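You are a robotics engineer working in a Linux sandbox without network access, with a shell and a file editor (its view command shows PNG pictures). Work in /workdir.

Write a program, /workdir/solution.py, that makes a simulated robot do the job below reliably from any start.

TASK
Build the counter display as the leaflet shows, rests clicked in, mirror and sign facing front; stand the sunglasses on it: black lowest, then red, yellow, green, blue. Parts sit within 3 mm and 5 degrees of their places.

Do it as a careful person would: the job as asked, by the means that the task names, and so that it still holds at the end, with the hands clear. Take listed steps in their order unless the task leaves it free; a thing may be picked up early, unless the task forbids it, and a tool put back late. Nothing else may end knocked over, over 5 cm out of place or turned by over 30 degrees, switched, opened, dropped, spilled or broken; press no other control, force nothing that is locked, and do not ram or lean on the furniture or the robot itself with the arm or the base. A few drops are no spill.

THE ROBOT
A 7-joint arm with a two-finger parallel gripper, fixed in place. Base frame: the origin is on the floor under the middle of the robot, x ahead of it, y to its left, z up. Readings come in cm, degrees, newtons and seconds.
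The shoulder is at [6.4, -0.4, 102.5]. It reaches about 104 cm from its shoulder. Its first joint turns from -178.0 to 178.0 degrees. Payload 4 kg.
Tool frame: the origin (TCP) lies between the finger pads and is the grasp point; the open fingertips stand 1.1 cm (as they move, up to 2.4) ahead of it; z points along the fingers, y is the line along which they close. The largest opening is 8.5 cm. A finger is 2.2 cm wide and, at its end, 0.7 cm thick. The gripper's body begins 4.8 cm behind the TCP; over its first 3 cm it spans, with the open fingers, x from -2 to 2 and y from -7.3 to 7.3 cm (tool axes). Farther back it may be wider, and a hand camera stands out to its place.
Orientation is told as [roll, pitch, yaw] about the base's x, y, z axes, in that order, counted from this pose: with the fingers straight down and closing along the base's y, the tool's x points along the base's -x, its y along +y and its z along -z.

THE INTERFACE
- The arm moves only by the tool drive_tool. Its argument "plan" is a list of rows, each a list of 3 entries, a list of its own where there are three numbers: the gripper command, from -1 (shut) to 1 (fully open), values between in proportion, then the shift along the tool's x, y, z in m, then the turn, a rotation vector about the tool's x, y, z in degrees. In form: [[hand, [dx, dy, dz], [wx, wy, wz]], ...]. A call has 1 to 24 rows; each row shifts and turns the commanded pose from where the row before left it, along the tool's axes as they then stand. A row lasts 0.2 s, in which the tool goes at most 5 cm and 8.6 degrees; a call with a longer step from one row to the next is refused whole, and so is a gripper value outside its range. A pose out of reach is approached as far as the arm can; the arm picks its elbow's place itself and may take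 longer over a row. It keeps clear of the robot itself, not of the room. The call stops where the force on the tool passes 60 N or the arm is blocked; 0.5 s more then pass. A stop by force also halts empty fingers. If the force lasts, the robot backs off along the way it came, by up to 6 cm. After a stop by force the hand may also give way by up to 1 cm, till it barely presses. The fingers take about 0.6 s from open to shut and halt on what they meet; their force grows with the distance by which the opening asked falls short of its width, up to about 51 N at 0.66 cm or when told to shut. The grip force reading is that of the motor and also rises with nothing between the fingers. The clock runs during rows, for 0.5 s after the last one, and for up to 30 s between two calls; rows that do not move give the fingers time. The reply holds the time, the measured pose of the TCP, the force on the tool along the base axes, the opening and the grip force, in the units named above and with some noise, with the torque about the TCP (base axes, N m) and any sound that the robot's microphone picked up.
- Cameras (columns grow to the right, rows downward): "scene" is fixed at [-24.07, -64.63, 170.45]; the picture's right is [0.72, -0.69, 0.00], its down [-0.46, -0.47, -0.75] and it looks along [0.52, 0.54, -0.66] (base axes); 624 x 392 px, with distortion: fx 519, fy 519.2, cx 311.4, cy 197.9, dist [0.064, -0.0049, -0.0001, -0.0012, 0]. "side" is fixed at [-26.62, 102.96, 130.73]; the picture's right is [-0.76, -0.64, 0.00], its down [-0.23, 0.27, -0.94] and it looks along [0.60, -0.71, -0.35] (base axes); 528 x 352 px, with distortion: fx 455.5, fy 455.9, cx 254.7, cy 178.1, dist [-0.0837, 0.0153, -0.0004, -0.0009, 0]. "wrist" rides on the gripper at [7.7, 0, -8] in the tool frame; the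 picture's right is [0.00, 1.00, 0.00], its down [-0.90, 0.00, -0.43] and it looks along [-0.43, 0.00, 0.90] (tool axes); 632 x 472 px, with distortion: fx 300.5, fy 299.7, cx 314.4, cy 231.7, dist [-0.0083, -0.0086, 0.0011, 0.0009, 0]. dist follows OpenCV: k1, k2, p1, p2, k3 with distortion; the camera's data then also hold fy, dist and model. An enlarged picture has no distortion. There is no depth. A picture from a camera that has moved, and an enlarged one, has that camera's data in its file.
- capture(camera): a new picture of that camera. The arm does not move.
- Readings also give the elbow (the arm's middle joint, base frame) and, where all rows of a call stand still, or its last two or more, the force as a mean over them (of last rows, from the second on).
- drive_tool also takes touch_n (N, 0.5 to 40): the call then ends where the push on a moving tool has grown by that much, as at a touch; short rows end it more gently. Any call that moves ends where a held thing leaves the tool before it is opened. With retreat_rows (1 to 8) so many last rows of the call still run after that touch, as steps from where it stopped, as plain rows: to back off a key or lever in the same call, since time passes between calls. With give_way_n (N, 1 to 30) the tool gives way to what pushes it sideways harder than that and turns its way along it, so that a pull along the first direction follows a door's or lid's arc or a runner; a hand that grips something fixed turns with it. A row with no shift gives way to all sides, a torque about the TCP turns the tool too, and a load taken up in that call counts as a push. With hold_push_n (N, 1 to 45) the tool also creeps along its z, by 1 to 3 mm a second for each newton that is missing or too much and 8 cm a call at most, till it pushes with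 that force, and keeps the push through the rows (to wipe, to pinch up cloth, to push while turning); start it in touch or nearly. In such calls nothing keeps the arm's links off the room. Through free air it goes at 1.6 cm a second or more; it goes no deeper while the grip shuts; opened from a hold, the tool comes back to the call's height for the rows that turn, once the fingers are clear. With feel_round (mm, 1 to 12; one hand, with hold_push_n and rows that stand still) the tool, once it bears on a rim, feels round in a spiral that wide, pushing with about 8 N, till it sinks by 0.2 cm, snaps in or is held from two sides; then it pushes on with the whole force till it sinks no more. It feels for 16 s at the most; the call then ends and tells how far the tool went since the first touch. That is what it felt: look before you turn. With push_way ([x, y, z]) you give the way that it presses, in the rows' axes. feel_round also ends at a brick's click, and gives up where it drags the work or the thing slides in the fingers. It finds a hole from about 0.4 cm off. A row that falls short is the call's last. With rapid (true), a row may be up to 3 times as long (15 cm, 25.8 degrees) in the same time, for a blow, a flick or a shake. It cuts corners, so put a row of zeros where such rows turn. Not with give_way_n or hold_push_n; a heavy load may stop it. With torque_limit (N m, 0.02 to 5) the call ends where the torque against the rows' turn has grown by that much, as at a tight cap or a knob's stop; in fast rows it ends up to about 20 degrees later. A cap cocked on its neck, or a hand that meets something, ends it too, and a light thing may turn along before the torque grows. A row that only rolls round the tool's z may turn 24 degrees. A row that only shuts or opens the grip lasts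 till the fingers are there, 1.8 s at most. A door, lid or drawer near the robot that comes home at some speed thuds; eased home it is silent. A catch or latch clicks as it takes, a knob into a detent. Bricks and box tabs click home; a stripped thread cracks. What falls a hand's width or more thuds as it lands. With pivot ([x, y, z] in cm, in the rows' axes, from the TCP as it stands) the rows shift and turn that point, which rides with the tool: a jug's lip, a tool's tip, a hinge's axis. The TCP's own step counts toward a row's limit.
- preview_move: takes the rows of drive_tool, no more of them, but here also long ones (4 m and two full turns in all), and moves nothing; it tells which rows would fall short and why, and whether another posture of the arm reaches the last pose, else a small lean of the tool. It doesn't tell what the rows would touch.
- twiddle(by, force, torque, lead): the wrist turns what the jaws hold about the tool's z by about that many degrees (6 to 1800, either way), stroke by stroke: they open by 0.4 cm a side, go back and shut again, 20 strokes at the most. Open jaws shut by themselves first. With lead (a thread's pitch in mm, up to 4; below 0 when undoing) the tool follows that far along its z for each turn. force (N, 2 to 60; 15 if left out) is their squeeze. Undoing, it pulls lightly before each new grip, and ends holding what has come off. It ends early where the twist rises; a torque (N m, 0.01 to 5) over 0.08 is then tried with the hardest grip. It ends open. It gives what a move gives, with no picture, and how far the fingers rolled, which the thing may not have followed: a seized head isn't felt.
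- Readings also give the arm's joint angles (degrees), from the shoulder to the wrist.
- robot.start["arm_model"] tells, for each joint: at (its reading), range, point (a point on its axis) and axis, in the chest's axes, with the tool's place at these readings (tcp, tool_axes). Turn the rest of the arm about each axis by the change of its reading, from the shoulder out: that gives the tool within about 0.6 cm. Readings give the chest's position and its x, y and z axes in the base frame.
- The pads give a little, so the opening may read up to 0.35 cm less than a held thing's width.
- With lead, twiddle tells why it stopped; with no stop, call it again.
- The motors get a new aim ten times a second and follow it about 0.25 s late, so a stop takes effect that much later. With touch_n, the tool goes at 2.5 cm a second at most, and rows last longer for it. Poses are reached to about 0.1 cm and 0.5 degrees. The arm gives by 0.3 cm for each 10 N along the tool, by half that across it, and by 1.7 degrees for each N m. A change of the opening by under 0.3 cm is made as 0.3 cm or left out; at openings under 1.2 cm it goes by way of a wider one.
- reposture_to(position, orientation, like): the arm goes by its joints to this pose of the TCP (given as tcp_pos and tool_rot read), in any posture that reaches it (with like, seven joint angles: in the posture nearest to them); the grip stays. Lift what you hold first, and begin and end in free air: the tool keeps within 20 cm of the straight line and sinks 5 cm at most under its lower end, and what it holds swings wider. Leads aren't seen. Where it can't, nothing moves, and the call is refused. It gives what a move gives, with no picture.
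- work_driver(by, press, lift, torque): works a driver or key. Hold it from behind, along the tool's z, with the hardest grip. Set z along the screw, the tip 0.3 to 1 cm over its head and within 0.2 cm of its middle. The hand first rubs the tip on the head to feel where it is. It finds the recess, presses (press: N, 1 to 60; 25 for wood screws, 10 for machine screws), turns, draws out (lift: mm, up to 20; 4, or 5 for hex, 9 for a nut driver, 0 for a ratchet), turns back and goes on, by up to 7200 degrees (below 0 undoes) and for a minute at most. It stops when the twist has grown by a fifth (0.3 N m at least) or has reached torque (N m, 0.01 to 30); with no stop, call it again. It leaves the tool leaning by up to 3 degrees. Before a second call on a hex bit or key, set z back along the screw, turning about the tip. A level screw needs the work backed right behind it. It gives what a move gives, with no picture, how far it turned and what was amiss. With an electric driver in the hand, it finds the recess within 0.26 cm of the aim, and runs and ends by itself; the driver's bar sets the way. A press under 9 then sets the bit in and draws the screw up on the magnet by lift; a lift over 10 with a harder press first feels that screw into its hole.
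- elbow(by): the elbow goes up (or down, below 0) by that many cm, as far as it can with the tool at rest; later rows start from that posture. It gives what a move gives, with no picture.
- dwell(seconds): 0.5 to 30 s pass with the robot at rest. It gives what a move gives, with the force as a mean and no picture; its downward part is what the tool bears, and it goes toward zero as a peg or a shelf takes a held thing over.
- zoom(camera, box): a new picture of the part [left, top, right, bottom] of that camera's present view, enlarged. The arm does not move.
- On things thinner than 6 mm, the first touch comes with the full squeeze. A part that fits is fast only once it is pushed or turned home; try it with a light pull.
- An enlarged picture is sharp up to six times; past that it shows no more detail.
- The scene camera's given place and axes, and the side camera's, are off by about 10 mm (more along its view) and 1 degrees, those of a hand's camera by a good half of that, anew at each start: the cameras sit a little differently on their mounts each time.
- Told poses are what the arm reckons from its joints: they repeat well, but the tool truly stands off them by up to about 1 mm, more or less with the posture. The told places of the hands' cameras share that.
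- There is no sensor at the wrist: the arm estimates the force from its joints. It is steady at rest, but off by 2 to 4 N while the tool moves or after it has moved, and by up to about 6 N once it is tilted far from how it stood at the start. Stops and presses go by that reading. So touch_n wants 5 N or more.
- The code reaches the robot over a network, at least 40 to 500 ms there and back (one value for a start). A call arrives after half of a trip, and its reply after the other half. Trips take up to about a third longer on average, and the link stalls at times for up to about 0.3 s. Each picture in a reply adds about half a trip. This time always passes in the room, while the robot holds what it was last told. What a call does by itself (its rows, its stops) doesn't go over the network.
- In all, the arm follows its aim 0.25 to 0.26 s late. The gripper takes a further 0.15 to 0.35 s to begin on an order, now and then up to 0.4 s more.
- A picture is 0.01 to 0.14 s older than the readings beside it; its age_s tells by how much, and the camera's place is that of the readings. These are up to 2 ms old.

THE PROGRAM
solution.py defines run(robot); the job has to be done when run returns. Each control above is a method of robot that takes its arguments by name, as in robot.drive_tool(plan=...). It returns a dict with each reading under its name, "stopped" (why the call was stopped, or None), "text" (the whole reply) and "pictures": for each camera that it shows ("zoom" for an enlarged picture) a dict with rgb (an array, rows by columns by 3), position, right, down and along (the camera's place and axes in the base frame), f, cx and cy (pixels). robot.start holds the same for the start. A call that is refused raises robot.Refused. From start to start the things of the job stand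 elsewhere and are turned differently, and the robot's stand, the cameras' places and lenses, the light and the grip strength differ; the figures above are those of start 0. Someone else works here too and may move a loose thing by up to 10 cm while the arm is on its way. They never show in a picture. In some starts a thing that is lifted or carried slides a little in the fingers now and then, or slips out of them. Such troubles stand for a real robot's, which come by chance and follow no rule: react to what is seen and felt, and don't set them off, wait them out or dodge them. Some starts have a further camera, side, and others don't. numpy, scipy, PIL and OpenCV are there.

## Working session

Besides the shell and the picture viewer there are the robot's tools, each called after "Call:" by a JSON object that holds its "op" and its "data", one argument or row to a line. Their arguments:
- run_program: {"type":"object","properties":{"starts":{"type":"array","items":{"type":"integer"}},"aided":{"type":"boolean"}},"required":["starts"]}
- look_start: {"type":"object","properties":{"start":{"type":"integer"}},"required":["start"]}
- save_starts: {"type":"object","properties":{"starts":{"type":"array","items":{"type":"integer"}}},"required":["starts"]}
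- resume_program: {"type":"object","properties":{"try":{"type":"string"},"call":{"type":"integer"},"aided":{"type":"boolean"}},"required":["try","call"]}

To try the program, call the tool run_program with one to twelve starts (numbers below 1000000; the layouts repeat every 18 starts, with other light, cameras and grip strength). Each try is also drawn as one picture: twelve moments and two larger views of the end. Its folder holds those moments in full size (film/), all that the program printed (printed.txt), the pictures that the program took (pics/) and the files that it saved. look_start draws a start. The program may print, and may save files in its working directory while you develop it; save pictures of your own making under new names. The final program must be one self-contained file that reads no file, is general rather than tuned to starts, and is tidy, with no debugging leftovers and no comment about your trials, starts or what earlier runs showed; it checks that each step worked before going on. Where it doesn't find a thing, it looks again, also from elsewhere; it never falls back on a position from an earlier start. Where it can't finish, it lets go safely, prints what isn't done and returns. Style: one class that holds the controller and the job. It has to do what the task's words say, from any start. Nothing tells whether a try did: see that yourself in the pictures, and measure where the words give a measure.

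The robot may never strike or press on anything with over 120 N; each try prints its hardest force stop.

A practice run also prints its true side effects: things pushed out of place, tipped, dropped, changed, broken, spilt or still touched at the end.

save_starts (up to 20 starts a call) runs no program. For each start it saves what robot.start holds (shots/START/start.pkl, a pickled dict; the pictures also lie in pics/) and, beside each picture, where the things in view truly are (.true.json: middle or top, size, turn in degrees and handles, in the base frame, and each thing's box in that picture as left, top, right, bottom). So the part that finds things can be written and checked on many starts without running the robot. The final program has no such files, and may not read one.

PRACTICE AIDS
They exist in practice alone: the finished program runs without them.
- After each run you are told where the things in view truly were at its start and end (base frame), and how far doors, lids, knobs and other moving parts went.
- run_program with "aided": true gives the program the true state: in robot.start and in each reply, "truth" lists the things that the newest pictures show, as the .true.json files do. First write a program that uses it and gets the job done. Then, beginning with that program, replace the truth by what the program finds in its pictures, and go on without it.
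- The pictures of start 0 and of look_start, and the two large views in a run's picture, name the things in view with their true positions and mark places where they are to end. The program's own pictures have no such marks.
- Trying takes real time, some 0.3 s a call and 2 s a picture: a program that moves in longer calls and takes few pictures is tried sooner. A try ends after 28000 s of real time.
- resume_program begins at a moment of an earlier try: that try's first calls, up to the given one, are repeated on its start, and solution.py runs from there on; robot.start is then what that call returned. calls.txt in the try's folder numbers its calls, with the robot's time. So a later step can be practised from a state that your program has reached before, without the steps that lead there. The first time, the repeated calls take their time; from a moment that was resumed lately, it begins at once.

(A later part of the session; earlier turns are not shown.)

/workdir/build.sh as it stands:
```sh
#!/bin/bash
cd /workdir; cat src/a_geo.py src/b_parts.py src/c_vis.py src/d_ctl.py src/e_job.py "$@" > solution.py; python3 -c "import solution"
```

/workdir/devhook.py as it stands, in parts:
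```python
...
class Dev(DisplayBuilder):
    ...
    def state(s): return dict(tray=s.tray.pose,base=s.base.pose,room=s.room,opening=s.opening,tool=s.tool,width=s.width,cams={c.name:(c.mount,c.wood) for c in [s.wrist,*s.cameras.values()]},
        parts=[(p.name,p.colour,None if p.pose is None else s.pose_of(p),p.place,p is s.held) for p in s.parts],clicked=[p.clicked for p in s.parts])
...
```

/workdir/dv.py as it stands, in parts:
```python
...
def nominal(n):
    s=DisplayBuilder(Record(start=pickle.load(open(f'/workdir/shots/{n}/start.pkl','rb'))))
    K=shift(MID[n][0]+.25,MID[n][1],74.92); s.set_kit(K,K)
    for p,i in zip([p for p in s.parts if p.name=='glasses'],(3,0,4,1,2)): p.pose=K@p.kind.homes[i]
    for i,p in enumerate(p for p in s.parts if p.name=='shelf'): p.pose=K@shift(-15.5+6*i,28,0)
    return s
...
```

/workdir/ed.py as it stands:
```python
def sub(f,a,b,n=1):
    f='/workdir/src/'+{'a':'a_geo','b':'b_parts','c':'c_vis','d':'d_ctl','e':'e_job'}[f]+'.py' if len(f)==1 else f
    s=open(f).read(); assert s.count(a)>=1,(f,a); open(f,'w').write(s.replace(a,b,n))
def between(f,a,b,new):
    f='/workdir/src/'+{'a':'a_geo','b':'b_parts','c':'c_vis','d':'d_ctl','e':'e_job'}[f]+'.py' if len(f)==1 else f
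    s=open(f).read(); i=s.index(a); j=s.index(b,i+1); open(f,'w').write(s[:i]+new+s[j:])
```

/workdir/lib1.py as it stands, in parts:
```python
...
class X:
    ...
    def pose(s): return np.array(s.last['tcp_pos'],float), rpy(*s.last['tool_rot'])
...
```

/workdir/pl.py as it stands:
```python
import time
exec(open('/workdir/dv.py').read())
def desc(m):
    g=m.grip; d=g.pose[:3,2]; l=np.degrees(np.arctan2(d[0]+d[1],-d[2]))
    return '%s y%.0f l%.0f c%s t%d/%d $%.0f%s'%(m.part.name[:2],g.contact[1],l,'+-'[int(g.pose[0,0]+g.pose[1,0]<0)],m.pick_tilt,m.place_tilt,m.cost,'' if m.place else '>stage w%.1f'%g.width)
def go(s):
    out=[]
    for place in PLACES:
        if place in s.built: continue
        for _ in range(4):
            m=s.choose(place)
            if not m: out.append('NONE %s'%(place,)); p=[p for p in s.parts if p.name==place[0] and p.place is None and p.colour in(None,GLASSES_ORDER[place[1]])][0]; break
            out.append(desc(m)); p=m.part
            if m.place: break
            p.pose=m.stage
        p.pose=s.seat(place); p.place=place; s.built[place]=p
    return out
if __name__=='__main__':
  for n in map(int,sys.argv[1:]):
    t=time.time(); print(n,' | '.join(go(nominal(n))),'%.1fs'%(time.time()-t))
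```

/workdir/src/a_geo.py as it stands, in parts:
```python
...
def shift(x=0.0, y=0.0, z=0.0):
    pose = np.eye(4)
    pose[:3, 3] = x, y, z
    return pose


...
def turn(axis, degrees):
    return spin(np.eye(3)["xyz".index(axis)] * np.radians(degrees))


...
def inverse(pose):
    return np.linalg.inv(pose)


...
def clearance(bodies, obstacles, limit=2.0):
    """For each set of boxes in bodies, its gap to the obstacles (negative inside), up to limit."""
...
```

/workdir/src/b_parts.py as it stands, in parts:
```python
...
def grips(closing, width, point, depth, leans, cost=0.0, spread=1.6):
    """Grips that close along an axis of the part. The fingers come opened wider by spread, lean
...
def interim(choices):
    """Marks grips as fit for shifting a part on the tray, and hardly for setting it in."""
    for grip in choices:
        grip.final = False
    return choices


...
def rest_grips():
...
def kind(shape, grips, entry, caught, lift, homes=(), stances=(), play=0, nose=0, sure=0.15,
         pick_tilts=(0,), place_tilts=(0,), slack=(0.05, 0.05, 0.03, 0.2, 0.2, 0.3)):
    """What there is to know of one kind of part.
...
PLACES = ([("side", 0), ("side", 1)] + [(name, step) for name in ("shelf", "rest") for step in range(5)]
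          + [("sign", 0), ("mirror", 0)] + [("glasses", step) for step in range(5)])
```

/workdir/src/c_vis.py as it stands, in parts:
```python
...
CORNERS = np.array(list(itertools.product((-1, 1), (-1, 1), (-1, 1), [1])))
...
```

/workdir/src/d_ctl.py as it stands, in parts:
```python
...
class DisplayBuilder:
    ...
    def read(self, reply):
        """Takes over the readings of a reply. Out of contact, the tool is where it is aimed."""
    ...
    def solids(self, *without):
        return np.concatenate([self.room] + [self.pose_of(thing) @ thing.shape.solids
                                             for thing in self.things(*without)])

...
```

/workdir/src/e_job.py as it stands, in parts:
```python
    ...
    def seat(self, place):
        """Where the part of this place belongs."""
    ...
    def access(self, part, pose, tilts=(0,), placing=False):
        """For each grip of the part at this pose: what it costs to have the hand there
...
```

Call:
{"op": "run_program", "data": {
  "starts": [2,4,5,7,9,10,11,14,15,17]
}}

```text
start 2: the program ran to its end; ended at 77 s after 25 calls; force stops 0; side effects: none; picture: runs/028_start2/film.png
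truly, at the start (base frame, cm): stepped side middle [50.1, 16.2, 84.3], turned -90.0 degrees; stepped side middle [50.1, -11.2, 84.3], turned -90.0 degrees; display shelf middle [34.8, 30.5, 75.6], turned -90.0 degrees; black display sunglasses middle [53.1, -22.7, 77.3], turned -90.0 degrees; display shelf middle [40.8, 30.5, 75.6], turned -90.0 degrees; red display sunglasses middle [35.1, -22.7, 77.3], turned -90.0 degrees; display shelf middle [46.8, 30.5, 75.6], turned -90.0 degrees; yellow display sunglasses middle [59.1, -22.7, 77.3], turned -90.0 degrees; display shelf middle [52.8, 30.5, 75.6], turned -90.0 degrees; green display sunglasses middle [41.1, -22.7, 77.3], turned -90.0 degrees; display shelf middle [58.8, 30.5, 75.6], turned -90.0 degrees; blue display sunglasses middle [47.1, -22.7, 77.3], turned -90.0 degrees; display mirror middle [64.8, -26.0, 80.5], turned -90.0 degrees; name sign middle [64.8, 30.5, 76.7], turned -90.0 degrees; nose rest middle [35.3, -35.5, 77.6], turned -90.0 degrees; nose rest middle [41.3, -35.5, 77.6], turned -90.0 degrees
truly, at the end (base frame, cm): stepped side middle [50.1, 16.2, 84.3], turned -90.0 degrees; stepped side middle [50.1, -11.2, 84.3], turned -90.0 degrees; display shelf middle [34.8, 30.5, 75.6], turned -90.0 degrees; black display sunglasses middle [53.1, -22.7, 77.3], turned -90.0 degrees; display shelf middle [40.8, 30.5, 75.6], turned -90.0 degrees; red display sunglasses middle [35.1, -22.7, 77.3], turned -90.0 degrees; display shelf middle [46.8, 30.5, 75.6], turned -90.0 degrees; yellow display sunglasses middle [59.1, -22.7, 77.3], turned -90.0 degrees; display shelf middle [52.8, 30.5, 75.6], turned -90.0 degrees; green display sunglasses middle [41.1, -22.7, 77.3], turned -90.0 degrees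; display shelf middle [58.8, 30.5, 75.6], turned -90.0 degrees; blue display sunglasses middle [47.1, -22.7, 77.3], turned -90.0 degrees; display mirror middle [64.8, -26.0, 80.5], turned -90.0 degrees; name sign middle [64.8, 30.5, 76.7], turned -90.0 degrees; nose rest middle [35.3, -35.5, 77.6], turned -90.0 degrees; nose rest middle [41.3, -35.5, 77.6], turned -90.0 degrees
[True] ['scene', 'side'] t 74.5
rest [8.09 -35.52 1.00 | 127.4 -90.0 158.0]
notes [] real 127

start 4: the program ran to its end; ended at 70 s after 24 calls; force stops 0; side effects: none; picture: runs/028_start4/film.png
truly, at the start (base frame, cm): stepped side middle [50.1, 26.2, 84.3], turned -90.0 degrees; stepped side middle [50.1, -1.2, 84.3], turned -90.0 degrees; display shelf middle [34.8, 40.5, 75.6], turned -90.0 degrees; black display sunglasses middle [53.1, -12.7, 77.3], turned -90.0 degrees; display shelf middle [40.8, 40.5, 75.6], turned -90.0 degrees; red display sunglasses middle [35.1, -12.7, 77.3], turned -90.0 degrees; display shelf middle [46.8, 40.5, 75.6], turned -90.0 degrees; yellow display sunglasses middle [59.1, -12.7, 77.3], turned -90.0 degrees; display shelf middle [52.8, 40.5, 75.6], turned -90.0 degrees; green display sunglasses middle [41.1, -12.7, 77.3], turned -90.0 degrees; display shelf middle [58.8, 40.5, 75.6], turned -90.0 degrees; blue display sunglasses middle [47.1, -12.7, 77.3], turned -90.0 degrees; display mirror middle [64.8, -16.0, 80.5], turned -90.0 degrees; name sign middle [64.8, 40.5, 76.7], turned -90.0 degrees; nose rest middle [35.3, -25.5, 77.6], turned -90.0 degrees; nose rest middle [41.3, -25.5, 77.6], turned -90.0 degrees
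truly, at the end (base frame, cm): stepped side middle [50.1, 26.2, 84.3], turned -90.0 degrees; stepped side middle [50.1, -1.2, 84.3], turned -90.0 degrees; display shelf middle [34.8, 40.5, 75.6], turned -90.0 degrees; black display sunglasses middle [53.1, -12.7, 77.3], turned -90.0 degrees; display shelf middle [40.8, 40.5, 75.6], turned -90.0 degrees; red display sunglasses middle [35.1, -12.7, 77.3], turned -90.0 degrees; display shelf middle [46.8, 40.5, 75.6], turned -90.0 degrees; yellow display sunglasses middle [59.1, -12.7, 77.3], turned -90.0 degrees; display shelf middle [52.8, 40.5, 75.6], turned -90.0 degrees; green display sunglasses middle [41.1, -12.7, 77.3], turned -90.0 degrees; display shelf middle [58.8, 40.5, 75.6], turned -90.0 degrees; blue display sunglasses middle [47.1, -12.7, 77.3], turned -90.0 degrees; display mirror middle [64.8, -16.0, 80.5], turned -90.0 degrees; name sign middle [64.8, 40.5, 76.7], turned -90.0 degrees; nose rest middle [35.3, -25.5, 77.6], turned -90.0 degrees; nose rest middle [41.3, -25.5, 77.6], turned -90.0 degrees
[True] ['scene', 'side'] t 68.0
rest [-5.12 -34.60 1.01 | -36.0 -90.0 143.2]
notes [] real 124

start 5: the program ran to its end; ended at 70 s after 24 calls; force stops 0; side effects: none; picture: runs/028_start5/film.png
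truly, at the start (base frame, cm): stepped side middle [60.1, 26.2, 84.3], turned -90.0 degrees; stepped side middle [60.1, -1.2, 84.3], turned -90.0 degrees; display shelf middle [44.8, 40.5, 75.6], turned -90.0 degrees; black display sunglasses middle [63.1, -12.7, 77.3], turned -90.0 degrees; display shelf middle [50.8, 40.5, 75.6], turned -90.0 degrees; red display sunglasses middle [45.1, -12.7, 77.3], turned -90.0 degrees; display shelf middle [56.8, 40.5, 75.6], turned -90.0 degrees; yellow display sunglasses middle [69.1, -12.7, 77.3], turned -90.0 degrees; display shelf middle [62.8, 40.5, 75.6], turned -90.0 degrees; green display sunglasses middle [51.1, -12.7, 77.3], turned -90.0 degrees; display shelf middle [68.8, 40.5, 75.6], turned -90.0 degrees; blue display sunglasses middle [57.1, -12.7, 77.3], turned -90.0 degrees; display mirror middle [74.8, -16.0, 80.5], turned -90.0 degrees; name sign middle [74.8, 40.5, 76.7], turned -90.0 degrees; nose rest middle [45.3, -25.5, 77.6], turned -90.0 degrees; nose rest middle [51.3, -25.5, 77.6], turned -90.0 degrees
truly, at the end (base frame, cm): stepped side middle [60.1, 26.2, 84.3], turned -90.0 degrees; stepped side middle [60.1, -1.2, 84.3], turned -90.0 degrees; display shelf middle [44.8, 40.5, 75.6], turned -90.0 degrees; black display sunglasses middle [63.1, -12.7, 77.3], turned -90.0 degrees; display shelf middle [50.8, 40.5, 75.6], turned -90.0 degrees; red display sunglasses middle [45.1, -12.7, 77.3], turned -90.0 degrees; display shelf middle [56.8, 40.5, 75.6], turned -90.0 degrees; yellow display sunglasses middle [69.1, -12.7, 77.3], turned -90.0 degrees; display shelf middle [62.8, 40.5, 75.6], turned -90.0 degrees; green display sunglasses middle [51.1, -12.7, 77.3], turned -90.0 degrees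; display shelf middle [68.8, 40.5, 75.6], turned -90.0 degrees; blue display sunglasses middle [57.1, -12.7, 77.3], turned -90.0 degrees; display mirror middle [74.8, -16.0, 80.5], turned -90.0 degrees; name sign middle [74.8, 40.5, 76.7], turned -90.0 degrees; nose rest middle [45.3, -25.5, 77.6], turned -90.0 degrees; nose rest middle [51.3, -25.5, 77.6], turned -90.0 degrees
[True] ['scene', 'side'] t 68.3
rest [12.26 -37.63 0.99 | 118.7 -90.0 -165.1]
notes [] real 126

start 7: the program ran to its end; ended at 87 s after 33 calls; force stops 0; side effects: none; picture: runs/028_start7/film.png
truly, at the start (base frame, cm): stepped side middle [45.1, 31.2, 84.3], turned -90.0 degrees; stepped side middle [45.1, 3.8, 84.3], turned -90.0 degrees; display shelf middle [29.5, 47.7, 75.6], turned 89.0 degrees; black display sunglasses middle [48.1, -7.7, 77.3], turned -90.0 degrees; display shelf middle [35.8, 45.5, 75.6], turned -90.0 degrees; red display sunglasses middle [30.1, -7.7, 77.3], turned -90.0 degrees; display shelf middle [41.8, 45.5, 75.6], turned -90.0 degrees; yellow display sunglasses middle [54.1, -7.7, 77.3], turned -90.0 degrees; display shelf middle [49.0, 47.6, 75.6], turned -93.0 degrees; green display sunglasses middle [36.1, -7.7, 77.3], turned -90.0 degrees; display shelf middle [54.9, 46.0, 75.6], turned -89.0 degrees; blue display sunglasses middle [42.1, -7.7, 77.3], turned -90.0 degrees; display mirror middle [59.8, -11.0, 80.5], turned -90.0 degrees; name sign middle [59.8, 45.5, 76.7], turned -90.0 degrees; nose rest middle [30.3, -20.5, 77.6], turned -90.0 degrees; nose rest middle [36.3, -20.5, 77.6], turned -90.0 degrees
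truly, at the end (base frame, cm): stepped side middle [45.1, 31.2, 84.3], turned -90.0 degrees; stepped side middle [45.1, 3.8, 84.3], turned -90.0 degrees; display shelf middle [29.5, 47.7, 75.6], turned 89.0 degrees; black display sunglasses middle [48.1, -7.7, 77.3], turned -90.0 degrees; display shelf middle [35.8, 45.5, 75.6], turned -90.0 degrees; red display sunglasses middle [30.1, -7.7, 77.3], turned -90.0 degrees; display shelf middle [41.8, 45.5, 75.6], turned -90.0 degrees; yellow display sunglasses middle [54.1, -7.7, 77.3], turned -90.0 degrees; display shelf middle [49.0, 47.6, 75.6], turned -93.0 degrees; green display sunglasses middle [36.1, -7.7, 77.3], turned -90.0 degrees; display shelf middle [54.9, 46.0, 75.6], turned -89.0 degrees; blue display sunglasses middle [42.1, -7.7, 77.3], turned -90.0 degrees; display mirror middle [59.8, -11.0, 80.5], turned -90.0 degrees; name sign middle [59.8, 45.5, 76.7], turned -90.0 degrees; nose rest middle [30.3, -20.5, 77.6], turned -90.0 degrees; nose rest middle [36.3, -20.5, 77.6], turned -90.0 degrees
[True] ['scene', 'side'] t 85.2
shelf [-15.80 30.21 0.01 | 0.0 -0.0 178.7]
shelf [3.70 30.10 0.01 | 0.0 -0.0 -2.9]
notes [] real 132

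start 9: the program ran to its end; ended at 80 s after 24 calls; force stops 0; side effects: none; picture: runs/028_start9/film.png
truly, at the start (base frame, cm): stepped side middle [60.1, 26.2, 84.3], turned -90.0 degrees; stepped side middle [60.1, -1.2, 84.3], turned -90.0 degrees; display shelf middle [44.8, 40.5, 75.6], turned -90.0 degrees; black display sunglasses middle [63.1, -12.7, 77.3], turned -90.0 degrees; display shelf middle [50.8, 40.5, 75.6], turned -90.0 degrees; red display sunglasses middle [45.1, -12.7, 77.3], turned -90.0 degrees; display shelf middle [56.0, 38.1, 75.6], turned -87.0 degrees; yellow display sunglasses middle [69.1, -12.7, 77.3], turned -90.0 degrees; display shelf middle [62.8, 40.5, 75.6], turned -90.0 degrees; green display sunglasses middle [51.1, -12.7, 77.3], turned -90.0 degrees; display shelf middle [68.8, 40.5, 75.6], turned -90.0 degrees; blue display sunglasses middle [57.1, -12.7, 77.3], turned -90.0 degrees; display mirror middle [74.8, -16.0, 80.5], turned -90.0 degrees; name sign middle [74.8, 40.5, 76.7], turned -90.0 degrees; nose rest middle [45.3, -25.5, 77.6], turned -90.0 degrees; nose rest middle [51.3, -25.5, 77.6], turned -90.0 degrees
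truly, at the end (base frame, cm): stepped side middle [60.1, 26.2, 84.3], turned -90.0 degrees; stepped side middle [60.1, -1.2, 84.3], turned -90.0 degrees; display shelf middle [44.8, 40.5, 75.6], turned -90.0 degrees; black display sunglasses middle [63.1, -12.7, 77.3], turned -90.0 degrees; display shelf middle [50.8, 40.5, 75.6], turned -90.0 degrees; red display sunglasses middle [45.1, -12.7, 77.3], turned -90.0 degrees; display shelf middle [56.0, 38.1, 75.6], turned -87.0 degrees; yellow display sunglasses middle [69.1, -12.7, 77.3], turned -90.0 degrees; display shelf middle [62.8, 40.5, 75.6], turned -90.0 degrees; green display sunglasses middle [51.1, -12.7, 77.3], turned -90.0 degrees; display shelf middle [68.8, 40.5, 75.6], turned -90.0 degrees; blue display sunglasses middle [57.1, -12.7, 77.3], turned -90.0 degrees; display mirror middle [74.8, -16.0, 80.5], turned -90.0 degrees; name sign middle [74.8, 40.5, 76.7], turned -90.0 degrees; nose rest middle [45.3, -25.5, 77.6], turned -90.0 degrees; nose rest middle [51.3, -25.5, 77.6], turned -90.0 degrees
[True] ['scene', 'side'] t 77.3
shelf [-4.31 25.59 0.02 | 0.0 0.0 3.0]
rest [5.21 -34.49 0.99 | -111.8 -90.0 162.7]
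notes [] real 133

start 10: the program ran to its end; ended at 73 s after 25 calls; force stops 0; side effects: none; picture: runs/028_start10/film.png
truly, at the start (base frame, cm): stepped side middle [55.1, 26.2, 84.3], turned -90.0 degrees; stepped side middle [55.1, -1.2, 84.3], turned -90.0 degrees; display shelf middle [38.7, 34.7, 75.6], turned 86.0 degrees; black display sunglasses middle [58.1, -12.7, 77.3], turned -90.0 degrees; display shelf middle [45.8, 40.5, 75.6], turned -90.0 degrees; red display sunglasses middle [40.1, -12.7, 77.3], turned -90.0 degrees; display shelf middle [51.8, 40.5, 75.6], turned -90.0 degrees; yellow display sunglasses middle [64.1, -12.7, 77.3], turned -90.0 degrees; display shelf middle [57.8, 40.5, 75.6], turned -90.0 degrees; green display sunglasses middle [46.1, -12.7, 77.3], turned -90.0 degrees; display shelf middle [63.8, 40.5, 75.6], turned -90.0 degrees; blue display sunglasses middle [52.1, -12.7, 77.3], turned -90.0 degrees; display mirror middle [69.8, -16.0, 80.5], turned -90.0 degrees; name sign middle [69.8, 40.5, 76.7], turned -90.0 degrees; nose rest middle [40.3, -25.5, 77.6], turned -90.0 degrees; nose rest middle [46.3, -25.5, 77.6], turned -90.0 degrees
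truly, at the end (base frame, cm): stepped side middle [55.1, 26.2, 84.3], turned -90.0 degrees; stepped side middle [55.1, -1.2, 84.3], turned -90.0 degrees; display shelf middle [38.7, 34.7, 75.6], turned 86.0 degrees; black display sunglasses middle [58.1, -12.7, 77.3], turned -90.0 degrees; display shelf middle [45.8, 40.5, 75.6], turned -90.0 degrees; red display sunglasses middle [40.1, -12.7, 77.3], turned -90.0 degrees; display shelf middle [51.8, 40.5, 75.6], turned -90.0 degrees; yellow display sunglasses middle [64.1, -12.7, 77.3], turned -90.0 degrees; display shelf middle [57.8, 40.5, 75.6], turned -90.0 degrees; green display sunglasses middle [46.1, -12.7, 77.3], turned -90.0 degrees; display shelf middle [63.8, 40.5, 75.6], turned -90.0 degrees; blue display sunglasses middle [52.1, -12.7, 77.3], turned -90.0 degrees; display mirror middle [69.8, -16.0, 80.5], turned -90.0 degrees; name sign middle [69.8, 40.5, 76.7], turned -90.0 degrees; nose rest middle [40.3, -25.5, 77.6], turned -90.0 degrees; nose rest middle [46.3, -25.5, 77.6], turned -90.0 degrees
[True] ['scene', 'side'] t 71.0
shelf [-16.63 22.21 -0.02 | 0.0 -0.0 176.3]
notes [] real 127

start 11: the program ran to its end; ended at 74 s after 24 calls; force stops 0; side effects: none; picture: runs/028_start11/film.png
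truly, at the start (base frame, cm): stepped side middle [50.1, 16.2, 84.3], turned -90.0 degrees; stepped side middle [50.1, -11.2, 84.3], turned -90.0 degrees; display shelf middle [34.8, 30.5, 75.6], turned -90.0 degrees; black display sunglasses middle [53.1, -22.7, 77.3], turned -90.0 degrees; display shelf middle [40.8, 30.5, 75.6], turned -90.0 degrees; red display sunglasses middle [35.1, -22.7, 77.3], turned -90.0 degrees; display shelf middle [46.8, 30.5, 75.6], turned -90.0 degrees; yellow display sunglasses middle [59.1, -22.7, 77.3], turned -90.0 degrees; display shelf middle [52.8, 30.5, 75.6], turned -90.0 degrees; green display sunglasses middle [41.1, -22.7, 77.3], turned -90.0 degrees; display shelf middle [58.2, 36.5, 75.6], turned 91.0 degrees; blue display sunglasses middle [47.1, -22.7, 77.3], turned -90.0 degrees; display mirror middle [64.8, -26.0, 80.5], turned -90.0 degrees; name sign middle [64.8, 30.5, 76.7], turned -90.0 degrees; nose rest middle [37.5, -37.4, 75.9], turned -71.0 degrees; nose rest middle [41.3, -35.5, 77.6], turned -90.0 degrees
truly, at the end (base frame, cm): stepped side middle [50.1, 16.2, 84.3], turned -90.0 degrees; stepped side middle [50.1, -11.2, 84.3], turned -90.0 degrees; display shelf middle [34.8, 30.5, 75.6], turned -90.0 degrees; black display sunglasses middle [53.1, -22.7, 77.3], turned -90.0 degrees; display shelf middle [40.8, 30.5, 75.6], turned -90.0 degrees; red display sunglasses middle [35.1, -22.7, 77.3], turned -90.0 degrees; display shelf middle [46.8, 30.5, 75.6], turned -90.0 degrees; yellow display sunglasses middle [59.1, -22.7, 77.3], turned -90.0 degrees; display shelf middle [52.8, 30.5, 75.6], turned -90.0 degrees; green display sunglasses middle [41.1, -22.7, 77.3], turned -90.0 degrees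; display shelf middle [58.2, 36.5, 75.6], turned 91.0 degrees; blue display sunglasses middle [47.1, -22.7, 77.3], turned -90.0 degrees; display mirror middle [64.8, -26.0, 80.5], turned -90.0 degrees; name sign middle [64.8, 30.5, 76.7], turned -90.0 degrees; nose rest middle [37.5, -37.4, 75.9], turned -71.0 degrees; nose rest middle [41.3, -35.5, 77.6], turned -90.0 degrees
[True] ['scene', 'side'] t 71.7
shelf [7.87 34.10 -0.03 | 0.0 0.0 -178.9]
rest [-11.20 -39.44 0.99 | -158.0 -90.0 176.9]
notes [] real 124

start 14: the program ran to its end; ended at 71 s after 24 calls; force stops 0; side effects: none; picture: runs/028_start14/film.png
truly, at the start (base frame, cm): stepped side middle [50.1, 26.2, 84.3], turned -90.0 degrees; stepped side middle [50.1, -1.2, 84.3], turned -90.0 degrees; display shelf middle [34.8, 40.5, 75.6], turned -90.0 degrees; black display sunglasses middle [53.1, -12.7, 77.3], turned -90.0 degrees; display shelf middle [40.8, 40.5, 75.6], turned -90.0 degrees; red display sunglasses middle [35.1, -12.7, 77.3], turned -90.0 degrees; display shelf middle [46.8, 40.5, 75.6], turned -90.0 degrees; yellow display sunglasses middle [59.1, -12.7, 77.3], turned -90.0 degrees; display shelf middle [52.8, 40.5, 75.6], turned -90.0 degrees; green display sunglasses middle [41.1, -12.7, 77.3], turned -90.0 degrees; display shelf middle [58.8, 40.5, 75.6], turned -90.0 degrees; blue display sunglasses middle [47.1, -12.7, 77.3], turned -90.0 degrees; display mirror middle [64.8, -16.0, 80.5], turned -90.0 degrees; name sign middle [64.8, 40.5, 76.7], turned -90.0 degrees; nose rest middle [37.1, -23.5, 75.9], turned 20.0 degrees; nose rest middle [41.3, -25.5, 77.6], turned -90.0 degrees
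truly, at the end (base frame, cm): stepped side middle [50.1, 26.2, 84.3], turned -90.0 degrees; stepped side middle [50.1, -1.2, 84.3], turned -90.0 degrees; display shelf middle [34.8, 40.5, 75.6], turned -90.0 degrees; black display sunglasses middle [53.1, -12.7, 77.3], turned -90.0 degrees; display shelf middle [40.8, 40.5, 75.6], turned -90.0 degrees; red display sunglasses middle [35.1, -12.7, 77.3], turned -90.0 degrees; display shelf middle [46.8, 40.5, 75.6], turned -90.0 degrees; yellow display sunglasses middle [59.1, -12.7, 77.3], turned -90.0 degrees; display shelf middle [52.8, 40.5, 75.6], turned -90.0 degrees; green display sunglasses middle [41.1, -12.7, 77.3], turned -90.0 degrees; display shelf middle [58.8, 40.5, 75.6], turned -90.0 degrees; blue display sunglasses middle [47.1, -12.7, 77.3], turned -90.0 degrees; display mirror middle [64.8, -16.0, 80.5], turned -90.0 degrees; name sign middle [64.8, 40.5, 76.7], turned -90.0 degrees; nose rest middle [37.1, -23.5, 75.9], turned 20.0 degrees; nose rest middle [41.3, -25.5, 77.6], turned -90.0 degrees
[True] ['scene', 'side'] t 69.6
rest [-13.81 -34.26 1.02 | -85.8 -90.0 -164.4]
notes [] real 124

start 15: the program ran to its end; ended at 72 s after 25 calls; force stops 0; side effects: none; picture: runs/028_start15/film.png
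truly, at the start (base frame, cm): stepped side middle [55.1, 26.2, 84.3], turned -90.0 degrees; stepped side middle [55.1, -1.2, 84.3], turned -90.0 degrees; display shelf middle [39.8, 40.5, 75.6], turned -90.0 degrees; black display sunglasses middle [58.1, -12.7, 77.3], turned -90.0 degrees; display shelf middle [45.8, 40.5, 75.6], turned -90.0 degrees; red display sunglasses middle [40.1, -12.7, 77.3], turned -90.0 degrees; display shelf middle [51.8, 40.5, 75.6], turned -90.0 degrees; yellow display sunglasses middle [64.1, -12.7, 77.3], turned -90.0 degrees; display shelf middle [57.8, 40.5, 75.6], turned -90.0 degrees; green display sunglasses middle [46.1, -12.7, 77.3], turned -90.0 degrees; display shelf middle [63.8, 40.5, 75.6], turned -90.0 degrees; blue display sunglasses middle [52.1, -12.7, 77.3], turned -90.0 degrees; display mirror middle [69.8, -16.0, 80.5], turned -90.0 degrees; name sign middle [69.8, 40.5, 76.7], turned -90.0 degrees; nose rest middle [40.3, -25.5, 77.6], turned -90.0 degrees; nose rest middle [45.1, -23.2, 75.9], turned -49.0 degrees
truly, at the end (base frame, cm): stepped side middle [55.1, 26.2, 84.3], turned -90.0 degrees; stepped side middle [55.1, -1.2, 84.3], turned -90.0 degrees; display shelf middle [39.8, 40.5, 75.6], turned -90.0 degrees; black display sunglasses middle [58.1, -12.7, 77.3], turned -90.0 degrees; display shelf middle [45.8, 40.5, 75.6], turned -90.0 degrees; red display sunglasses middle [40.1, -12.7, 77.3], turned -90.0 degrees; display shelf middle [51.8, 40.5, 75.6], turned -90.0 degrees; yellow display sunglasses middle [64.1, -12.7, 77.3], turned -90.0 degrees; display shelf middle [57.8, 40.5, 75.6], turned -90.0 degrees; green display sunglasses middle [46.1, -12.7, 77.3], turned -90.0 degrees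; display shelf middle [63.8, 40.5, 75.6], turned -90.0 degrees; blue display sunglasses middle [52.1, -12.7, 77.3], turned -90.0 degrees; display mirror middle [69.8, -16.0, 80.5], turned -90.0 degrees; name sign middle [69.8, 40.5, 76.7], turned -90.0 degrees; nose rest middle [40.3, -25.5, 77.6], turned -90.0 degrees; nose rest middle [45.1, -23.2, 75.9], turned -49.0 degrees
[True] ['scene', 'side'] t 70.1
rest [5.78 -36.16 1.00 | -66.4 -90.0 140.8]
rest [-8.85 -34.57 1.00 | -154.6 -90.0 -164.6]
notes [] real 125

start 17: the program ran to its end; ended at 72 s after 25 calls; force stops 0; side effects: none; picture: runs/028_start17/film.png
truly, at the start (base frame, cm): stepped side middle [60.1, 31.2, 84.3], turned -90.0 degrees; stepped side middle [60.1, 3.8, 84.3], turned -90.0 degrees; display shelf middle [44.8, 45.5, 75.6], turned -90.0 degrees; black display sunglasses middle [63.1, -7.7, 77.3], turned -90.0 degrees; display shelf middle [50.8, 45.5, 75.6], turned -90.0 degrees; red display sunglasses middle [45.1, -7.7, 77.3], turned -90.0 degrees; display shelf middle [56.8, 45.5, 75.6], turned -90.0 degrees; yellow display sunglasses middle [69.1, -7.7, 77.3], turned -90.0 degrees; display shelf middle [62.8, 45.5, 75.6], turned -90.0 degrees; green display sunglasses middle [51.1, -7.7, 77.3], turned -90.0 degrees; display shelf middle [68.8, 45.5, 75.6], turned -90.0 degrees; blue display sunglasses middle [57.1, -7.7, 77.3], turned -90.0 degrees; display mirror middle [74.8, -11.0, 80.5], turned -90.0 degrees; name sign middle [74.8, 45.5, 76.7], turned -90.0 degrees; nose rest middle [45.3, -20.5, 77.6], turned -90.0 degrees; nose rest middle [51.3, -20.5, 77.6], turned -90.0 degrees
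truly, at the end (base frame, cm): stepped side middle [60.1, 31.2, 84.3], turned -90.0 degrees; stepped side middle [60.1, 3.8, 84.3], turned -90.0 degrees; display shelf middle [44.8, 45.5, 75.6], turned -90.0 degrees; black display sunglasses middle [63.1, -7.7, 77.3], turned -90.0 degrees; display shelf middle [50.8, 45.5, 75.6], turned -90.0 degrees; red display sunglasses middle [45.1, -7.7, 77.3], turned -90.0 degrees; display shelf middle [56.8, 45.5, 75.6], turned -90.0 degrees; yellow display sunglasses middle [69.1, -7.7, 77.3], turned -90.0 degrees; display shelf middle [62.8, 45.5, 75.6], turned -90.0 degrees; green display sunglasses middle [51.1, -7.7, 77.3], turned -90.0 degrees; display shelf middle [68.8, 45.5, 75.6], turned -90.0 degrees; blue display sunglasses middle [57.1, -7.7, 77.3], turned -90.0 degrees; display mirror middle [74.8, -11.0, 80.5], turned -90.0 degrees; name sign middle [74.8, 45.5, 76.7], turned -90.0 degrees; nose rest middle [45.3, -20.5, 77.6], turned -90.0 degrees; nose rest middle [51.3, -20.5, 77.6], turned -90.0 degrees
[True] ['scene', 'side'] t 70.0
rest [6.06 -38.28 0.99 | -86.3 -90.0 145.4]
notes [] real 126
```

```bash
cd /workdir
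cat > t8.py <<'E'
exec(open('/workdir/pl.py').read())
for run,t in [('019/1',54)]+[('028/%d'%n,0) for n in (2,4,5,9,11,14,15,17,7,10)]:
    s=state(run,t); t0=time.time()
    print(run,' | '.join(x for x in go(s) if x[:2] in('re','NO') or (x[:2]=='sh' and run[4:] in ('7','10'))),'%.0fs'%(time.time()-t0))
E
python3 t8.py
```

```text
019/1 re y0 l0 c+ t0/0 $0 | re y0 l0 c+ t0/0 $0 | re y0 l0 c+ t0/0 $0 | re y0 l0 c+ t0/0 $0 | NONE ('rest', 4) 1s
028/2 re y0 l0 c+ t0/0 $0 | re y0 l0 c+ t0/0 $0 | re y0 l0 c+ t0/0 $0 | re y0 l0 c+ t0/0 $0 | NONE ('rest', 4) 1s
028/4 re y0 l0 c- t0/0 $0 | re y0 l0 c+ t0/0 $0 | re y0 l0 c+ t0/0 $0 | re y0 l0 c+ t0/0 $0 | re y0 l-90 c- t0/0 $23>stage w2.8 | re y0 l0 c+ t0/0 $0 1s
028/5 re y0 l0 c+ t0/0 $0 | re y0 l0 c+ t0/0 $0 | re y0 l0 c+ t0/0 $0 | re y0 l0 c+ t0/0 $0 | NONE ('rest', 4) 1s
028/9 re y0 l0 c+ t0/0 $0 | re y0 l0 c+ t0/0 $0 | re y0 l0 c+ t0/0 $0 | re y0 l0 c+ t0/0 $0 | re y0 l-70 c- t0/0 $21>stage w2.8 | re y0 l0 c+ t0/0 $0 1s
028/11 re y0 l0 c+ t0/0 $0 | re y0 l0 c+ t0/0 $0 | re y0 l0 c+ t0/0 $0 | re y0 l0 c+ t0/0 $2 | re y0 l-90 c- t0/0 $23>stage w2.8 | re y0 l0 c+ t0/0 $0 1s
028/14 re y0 l0 c- t0/0 $0 | re y0 l0 c+ t0/0 $0 | re y0 l0 c+ t0/0 $0 | re y0 l0 c+ t0/0 $0 | re y0 l-90 c- t0/0 $23>stage w2.8 | re y0 l0 c+ t0/0 $0 1s
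028/15 re y0 l0 c+ t0/0 $0 | re y0 l0 c+ t0/0 $0 | re y0 l0 c+ t0/0 $2 | re y0 l-90 c- t0/0 $23>stage w2.8 | re y0 l0 c+ t0/0 $0 | re y0 l-90 c- t0/0 $23>stage w2.8 | re y0 l0 c+ t0/0 $0 2s
028/17 re y0 l0 c- t0/0 $0 | re y0 l0 c+ t0/0 $0 | re y0 l0 c+ t0/0 $0 | re y0 l0 c+ t0/0 $1 | re y0 l-90 c- t0/0 $23>stage w2.8 | re y0 l0 c+ t0/0 $0 1s
028/7 sh y0 l0 c- t0/0 $0 | sh y0 l0 c- t0/0 $0 | sh y0 l0 c- t0/0 $0 | sh y0 l0 c- t0/0 $0 | sh y0 l0 c+ t0/0 $0 | re y0 l0 c- t0/0 $0 | re y0 l0 c- t0/0 $0 | re y0 l0 c- t0/0 $0 | re y0 l0 c- t0/0 $0 | re y0 l0 c- t0/0 $0 1s
028/10 sh y0 l0 c- t0/0 $0 | sh y0 l0 c- t0/0 $0 | sh y0 l0 c- t0/0 $0 | sh y0 l0 c- t0/0 $0 | sh y0 l0 c- t0/0 $0 | re y0 l0 c+ t0/0 $0 | re y0 l0 c+ t0/0 $0 | re y0 l0 c+ t0/0 $0 | re y0 l0 c+ t0/0 $0 | re y0 l0 c+ t0/0 $0 1s
```

```bash
cd /workdir && cat > t9.py <<'E'
exec(open('/workdir/pl.py').read())
def plan(s,c,half=10,sc=24,extra=()):
    im=np.full((2*half*sc,2*half*sc,3),255,np.uint8); K=inverse(s.tray.pose)
    items=[(K@b,col) for t,col in [(s.tray,(150,190,220))]+[(p,(0,0,200) if p.name=='rest' else (90,90,90)) for p in s.parts if p.pose is not None] for b in t.pose@t.shape.solids]+[(K@b,(0,160,0)) for b in extra]
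    for b,col in items:
        C=(b@CORNERS.T)[:3].T
        q=np.c_[half-(C[:,1]-c[1]),half-(C[:,0]-c[0])]*sc
        cv2.polylines(im,[cv2.convexHull(q.astype(np.int32))],True,col,1)
    return im
if __name__=='__main__':
  ims=[]
  for run,t in [('019/1',54),('028/2',0),('028/5',0)]:
    s=state(run,t); p=[p for p in s.parts if p.name=='rest' and p.pose[2,2]<.5][0]
    q=inverse(s.tray.pose)@p.pose; print(run,q[:3,3],q[:3,2],s.tray.pose[:3,3])
    ims.append(plan(s,(9,-35)))
  cv2.imwrite('v/a.png',np.hstack(ims))
E
python3 t9.py
```

```text
019/1 [ 12.13 -38.31   0.98] [-0.68  0.74 -0.  ] [55.3  12.35 74.87]
028/2 [  8.09 -35.52   1.  ] [-0.26  0.96 -0.  ] [50.47  2.53 74.93]
028/5 [ 12.26 -37.63   0.99] [-0.69  0.72 -0.  ] [60.37 12.64 74.85]
```

View /workdir/v/a.png

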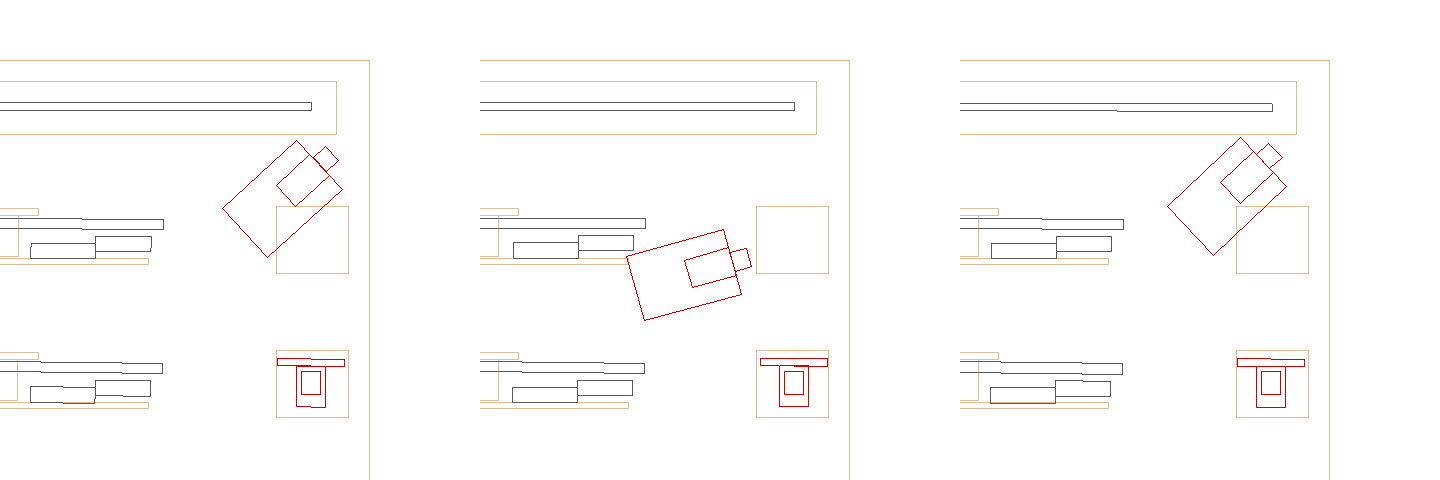

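```bash
cd /workdir && python3 - <<'E'
from ed import *
between('b','def rest_grips():','def plate_grips','''def rest_grips():
    block = [grip for lean, z in ((0, 0.85), (-10, 0.95), (-20, 1.08), (-32, 1.25), (-45, 1.25),
                                  (-58, 1.0), (-72, 0.95), (-90, 0.95))
             for grip in grips("y", 1.2, (0.38 - 1.1 * np.cos(np.radians(lean)), 0, z), 0, [lean])]
    edges = grips("y", 2.8, (0.85, 0, 2.3), 0.9, (0, -20, 20, 35, 45, 55, 70, 90), 3)
    edges += [grip for lean in (35, 45, 55, 65, 78, 90, 105, 120) for z in (0.7, 1.4, 2.1, 2.8)
              for spread, cost in ((1.6, 5), (0.8, 8))
              for grip in grips("y", 2.8, (0.1 + 1.1 * abs(np.cos(np.radians(lean))), 0, z), 0, [lean], cost, spread)]
    faces = grips("x", 0.3, (0.85, 0, 3.4), 0.6, (0, -30, 30, -45, 45, -60, 60, -90, 90), 5)
    return block[:8] + interim(block[8:] + edges + faces)


''')
E
cat > t10.py <<'E'
exec(open('/workdir/t9.py').read().split("if __name__=='__main__':\n  ims")[0])
def best(s,p,n=3):
    c,_=s.access(p,p.pose); o=np.argsort(c+[g.cost for g in p.kind.grips])[:n]
    return [(p.kind.grips[i],c[i]) for i in o if np.isfinite(c[i])],np.isfinite(c).sum()
def gd(g): return 'w%.1f+%.1f c%s d%s cam%s'%(g.width,g.spread,g.contact.round(1),g.pose[:3,2].round(2),g.pose[:3,0].round())
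if __name__=='__main__':
  for run,t in [('019/1',54),('028/2',0),('028/5',0)]:
    s=state(run,t); p=[p for p in s.parts if p.name=='rest' and p.pose[2,2]<.5][0]
    t0=time.time(); out=go(s); print(run,[x for x in out if x[:2] in('re','NO')][4:],time.time()-t0)
    s=state(run,t); p=[p for p in s.parts if p.name=='rest' and p.pose[2,2]<.5][0]
    for q in s.parts:
        if q is not p and q.name in('rest','shelf','side'): q.pose=None
    B,n=best(s,p); print(n)
    for g,c in B: print('  ',gd(g),'%.1f'%c)
E
sed -i "s/^if __name__=='__main__':/if __name__=='__main__' and 'pl.py' in sys.argv[0]:/" pl.py; python3 t10.py
```

```text
019/1 ['re y0 l-65 c+ t0/0 $26>stage w2.8', 're y0 l0 c+ t0/0 $0'] 2.06479811668396
6
   w2.8+1.6 c[0.6 0.  2.8] d[-0.91  0.   -0.42] cam[-0.  0.  1.] 3.4
   w2.8+1.6 c[0.6 0.  2.8] d[-0.91  0.   -0.42] cam[ 0. -0. -1.] 3.4
   w2.8+0.8 c[0.6 0.  2.1] d[-0.91  0.   -0.42] cam[-0.  0.  1.] 1.7
028/2 ['re y0 l-78 c+ t0/0 $29>stage w2.8', 're y0 l0 c+ t0/0 $0'] 2.179172992706299
4
   w2.8+1.6 c[0.3 0.  0.7] d[-0.98  0.   -0.21] cam[-0.  0.  1.] 5.7
   w2.8+1.6 c[0.3 0.  0.7] d[-0.98  0.   -0.21] cam[ 0. -0. -1.] 5.7
   w2.8+0.8 c[0.3 0.  0.7] d[-0.98  0.   -0.21] cam[-0.  0.  1.] 7.1
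028/5 ['re y0 l-65 c+ t0/0 $27>stage w2.8', 're y0 l0 c+ t0/0 $0'] 1.899841547012329
6
   w2.8+1.6 c[0.6 0.  2.8] d[-0.91  0.   -0.42] cam[-0.  0.  1.] 4.3
   w2.8+1.6 c[0.6 0.  2.8] d[-0.91  0.   -0.42] cam[ 0. -0. -1.] 4.3
   w2.8+0.8 c[0.6 0.  2.1] d[-0.91  0.   -0.42] cam[-0.  0.  1.] 5.8
```

```bash
cd /workdir && cat > t11.py <<'E'
exec(open('/workdir/t10.py').read().split("if __name__=='__main__':\n  for")[0])
rng=np.random.default_rng(1); ims=[]
for n in (1,13):
  s=nominal(n)
  for place in PLACES[:7]:
    p=[p for p in s.parts if p.name==place[0] and p.place is None][0]; p.pose=s.seat(place); p.place=place; s.built[place]=p
  R=[p for p in s.parts if p.name=='rest']
  for p in R: p.pose=None
  p=R[0]; bad=0; tot=0
  while tot<150:
    k=rng.choice([0,1,2,3,4,4]); d=rng.uniform(-4,4,2)
    q=shift(-15+6*k+d[0],-38+d[1],0)@turn('z',rng.uniform(0,360))@shift(1,0,1)@turn('y',-90)
    if q[1,3]<-39.6 or q[0,3]<-16.5: continue
    p.pose=s.tray.pose@q
    if clearance((shift(0,0,.1)@p.pose@p.shape.solids)[None],s.solids(p))[0]<0.05: continue
    tot+=1; B,c=best(s,p)
    if not c:
        bad+=1; print(n,k,q[:2,3],q[:2,2]); ims.append(plan(s,(9,-35),8,16))
  print(n,bad,tot)
ims=ims[:18]; ims+=[ims[0]*0]*(-len(ims)%6)
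cv2.imwrite('v/a.png',np.vstack([np.hstack(ims[i:i+6]) for i in range(0,len(ims),6)]))
E
python3 t11.py
```

```text
1 0 [-14.15 -34.39] [-0.97  0.24]
1 3 [  3.57 -34.63] [-0.96  0.28]
1 4 [ 11.82 -33.22] [-0.32 -0.95]
1 4 [ 10.14 -35.52] [-0.65  0.76]
1 4 [  9.36 -35.6 ] [-0.2   0.98]
1 4 [  9.5  -34.98] [-0.78  0.63]
1 4 [ 10.93 -34.33] [-0.01 -1.  ]
1 4 [  9.46 -33.79] [ 0.32 -0.95]
1 4 [ 10.54 -35.08] [-0.84  0.54]
1 4 [ 10.24 -35.54] [-0.18  0.98]
1 10 150
13 4 [ 11.65 -33.78] [-0.51 -0.86]
13 4 [  9.2  -33.97] [ 0.03 -1.  ]
13 4 [  7.78 -33.61] [ 0.89 -0.45]
13 4 [ 12.62 -39.02] [-0.07 -1.  ]
13 4 [  9.21 -35.59] [0.54 0.84]
13 4 [ 10.23 -33.5 ] [-0.07 -1.  ]
13 4 [ 11.59 -38.74] [ 0.44 -0.9 ]
13 4 [ 11.81 -33.2 ] [-0.6 -0.8]
13 4 [ 12.3 -39.4] [-0.41 -0.91]
13 4 [ 10.57 -34.19] [-0.61 -0.79]
13 4 [ 11.05 -37.29] [ 0.05 -1.  ]
13 11 150
```

```bash
cd /workdir
./build.sh devhook.py; rm -f log.txt moves.txt
```

```text
(no output)
```

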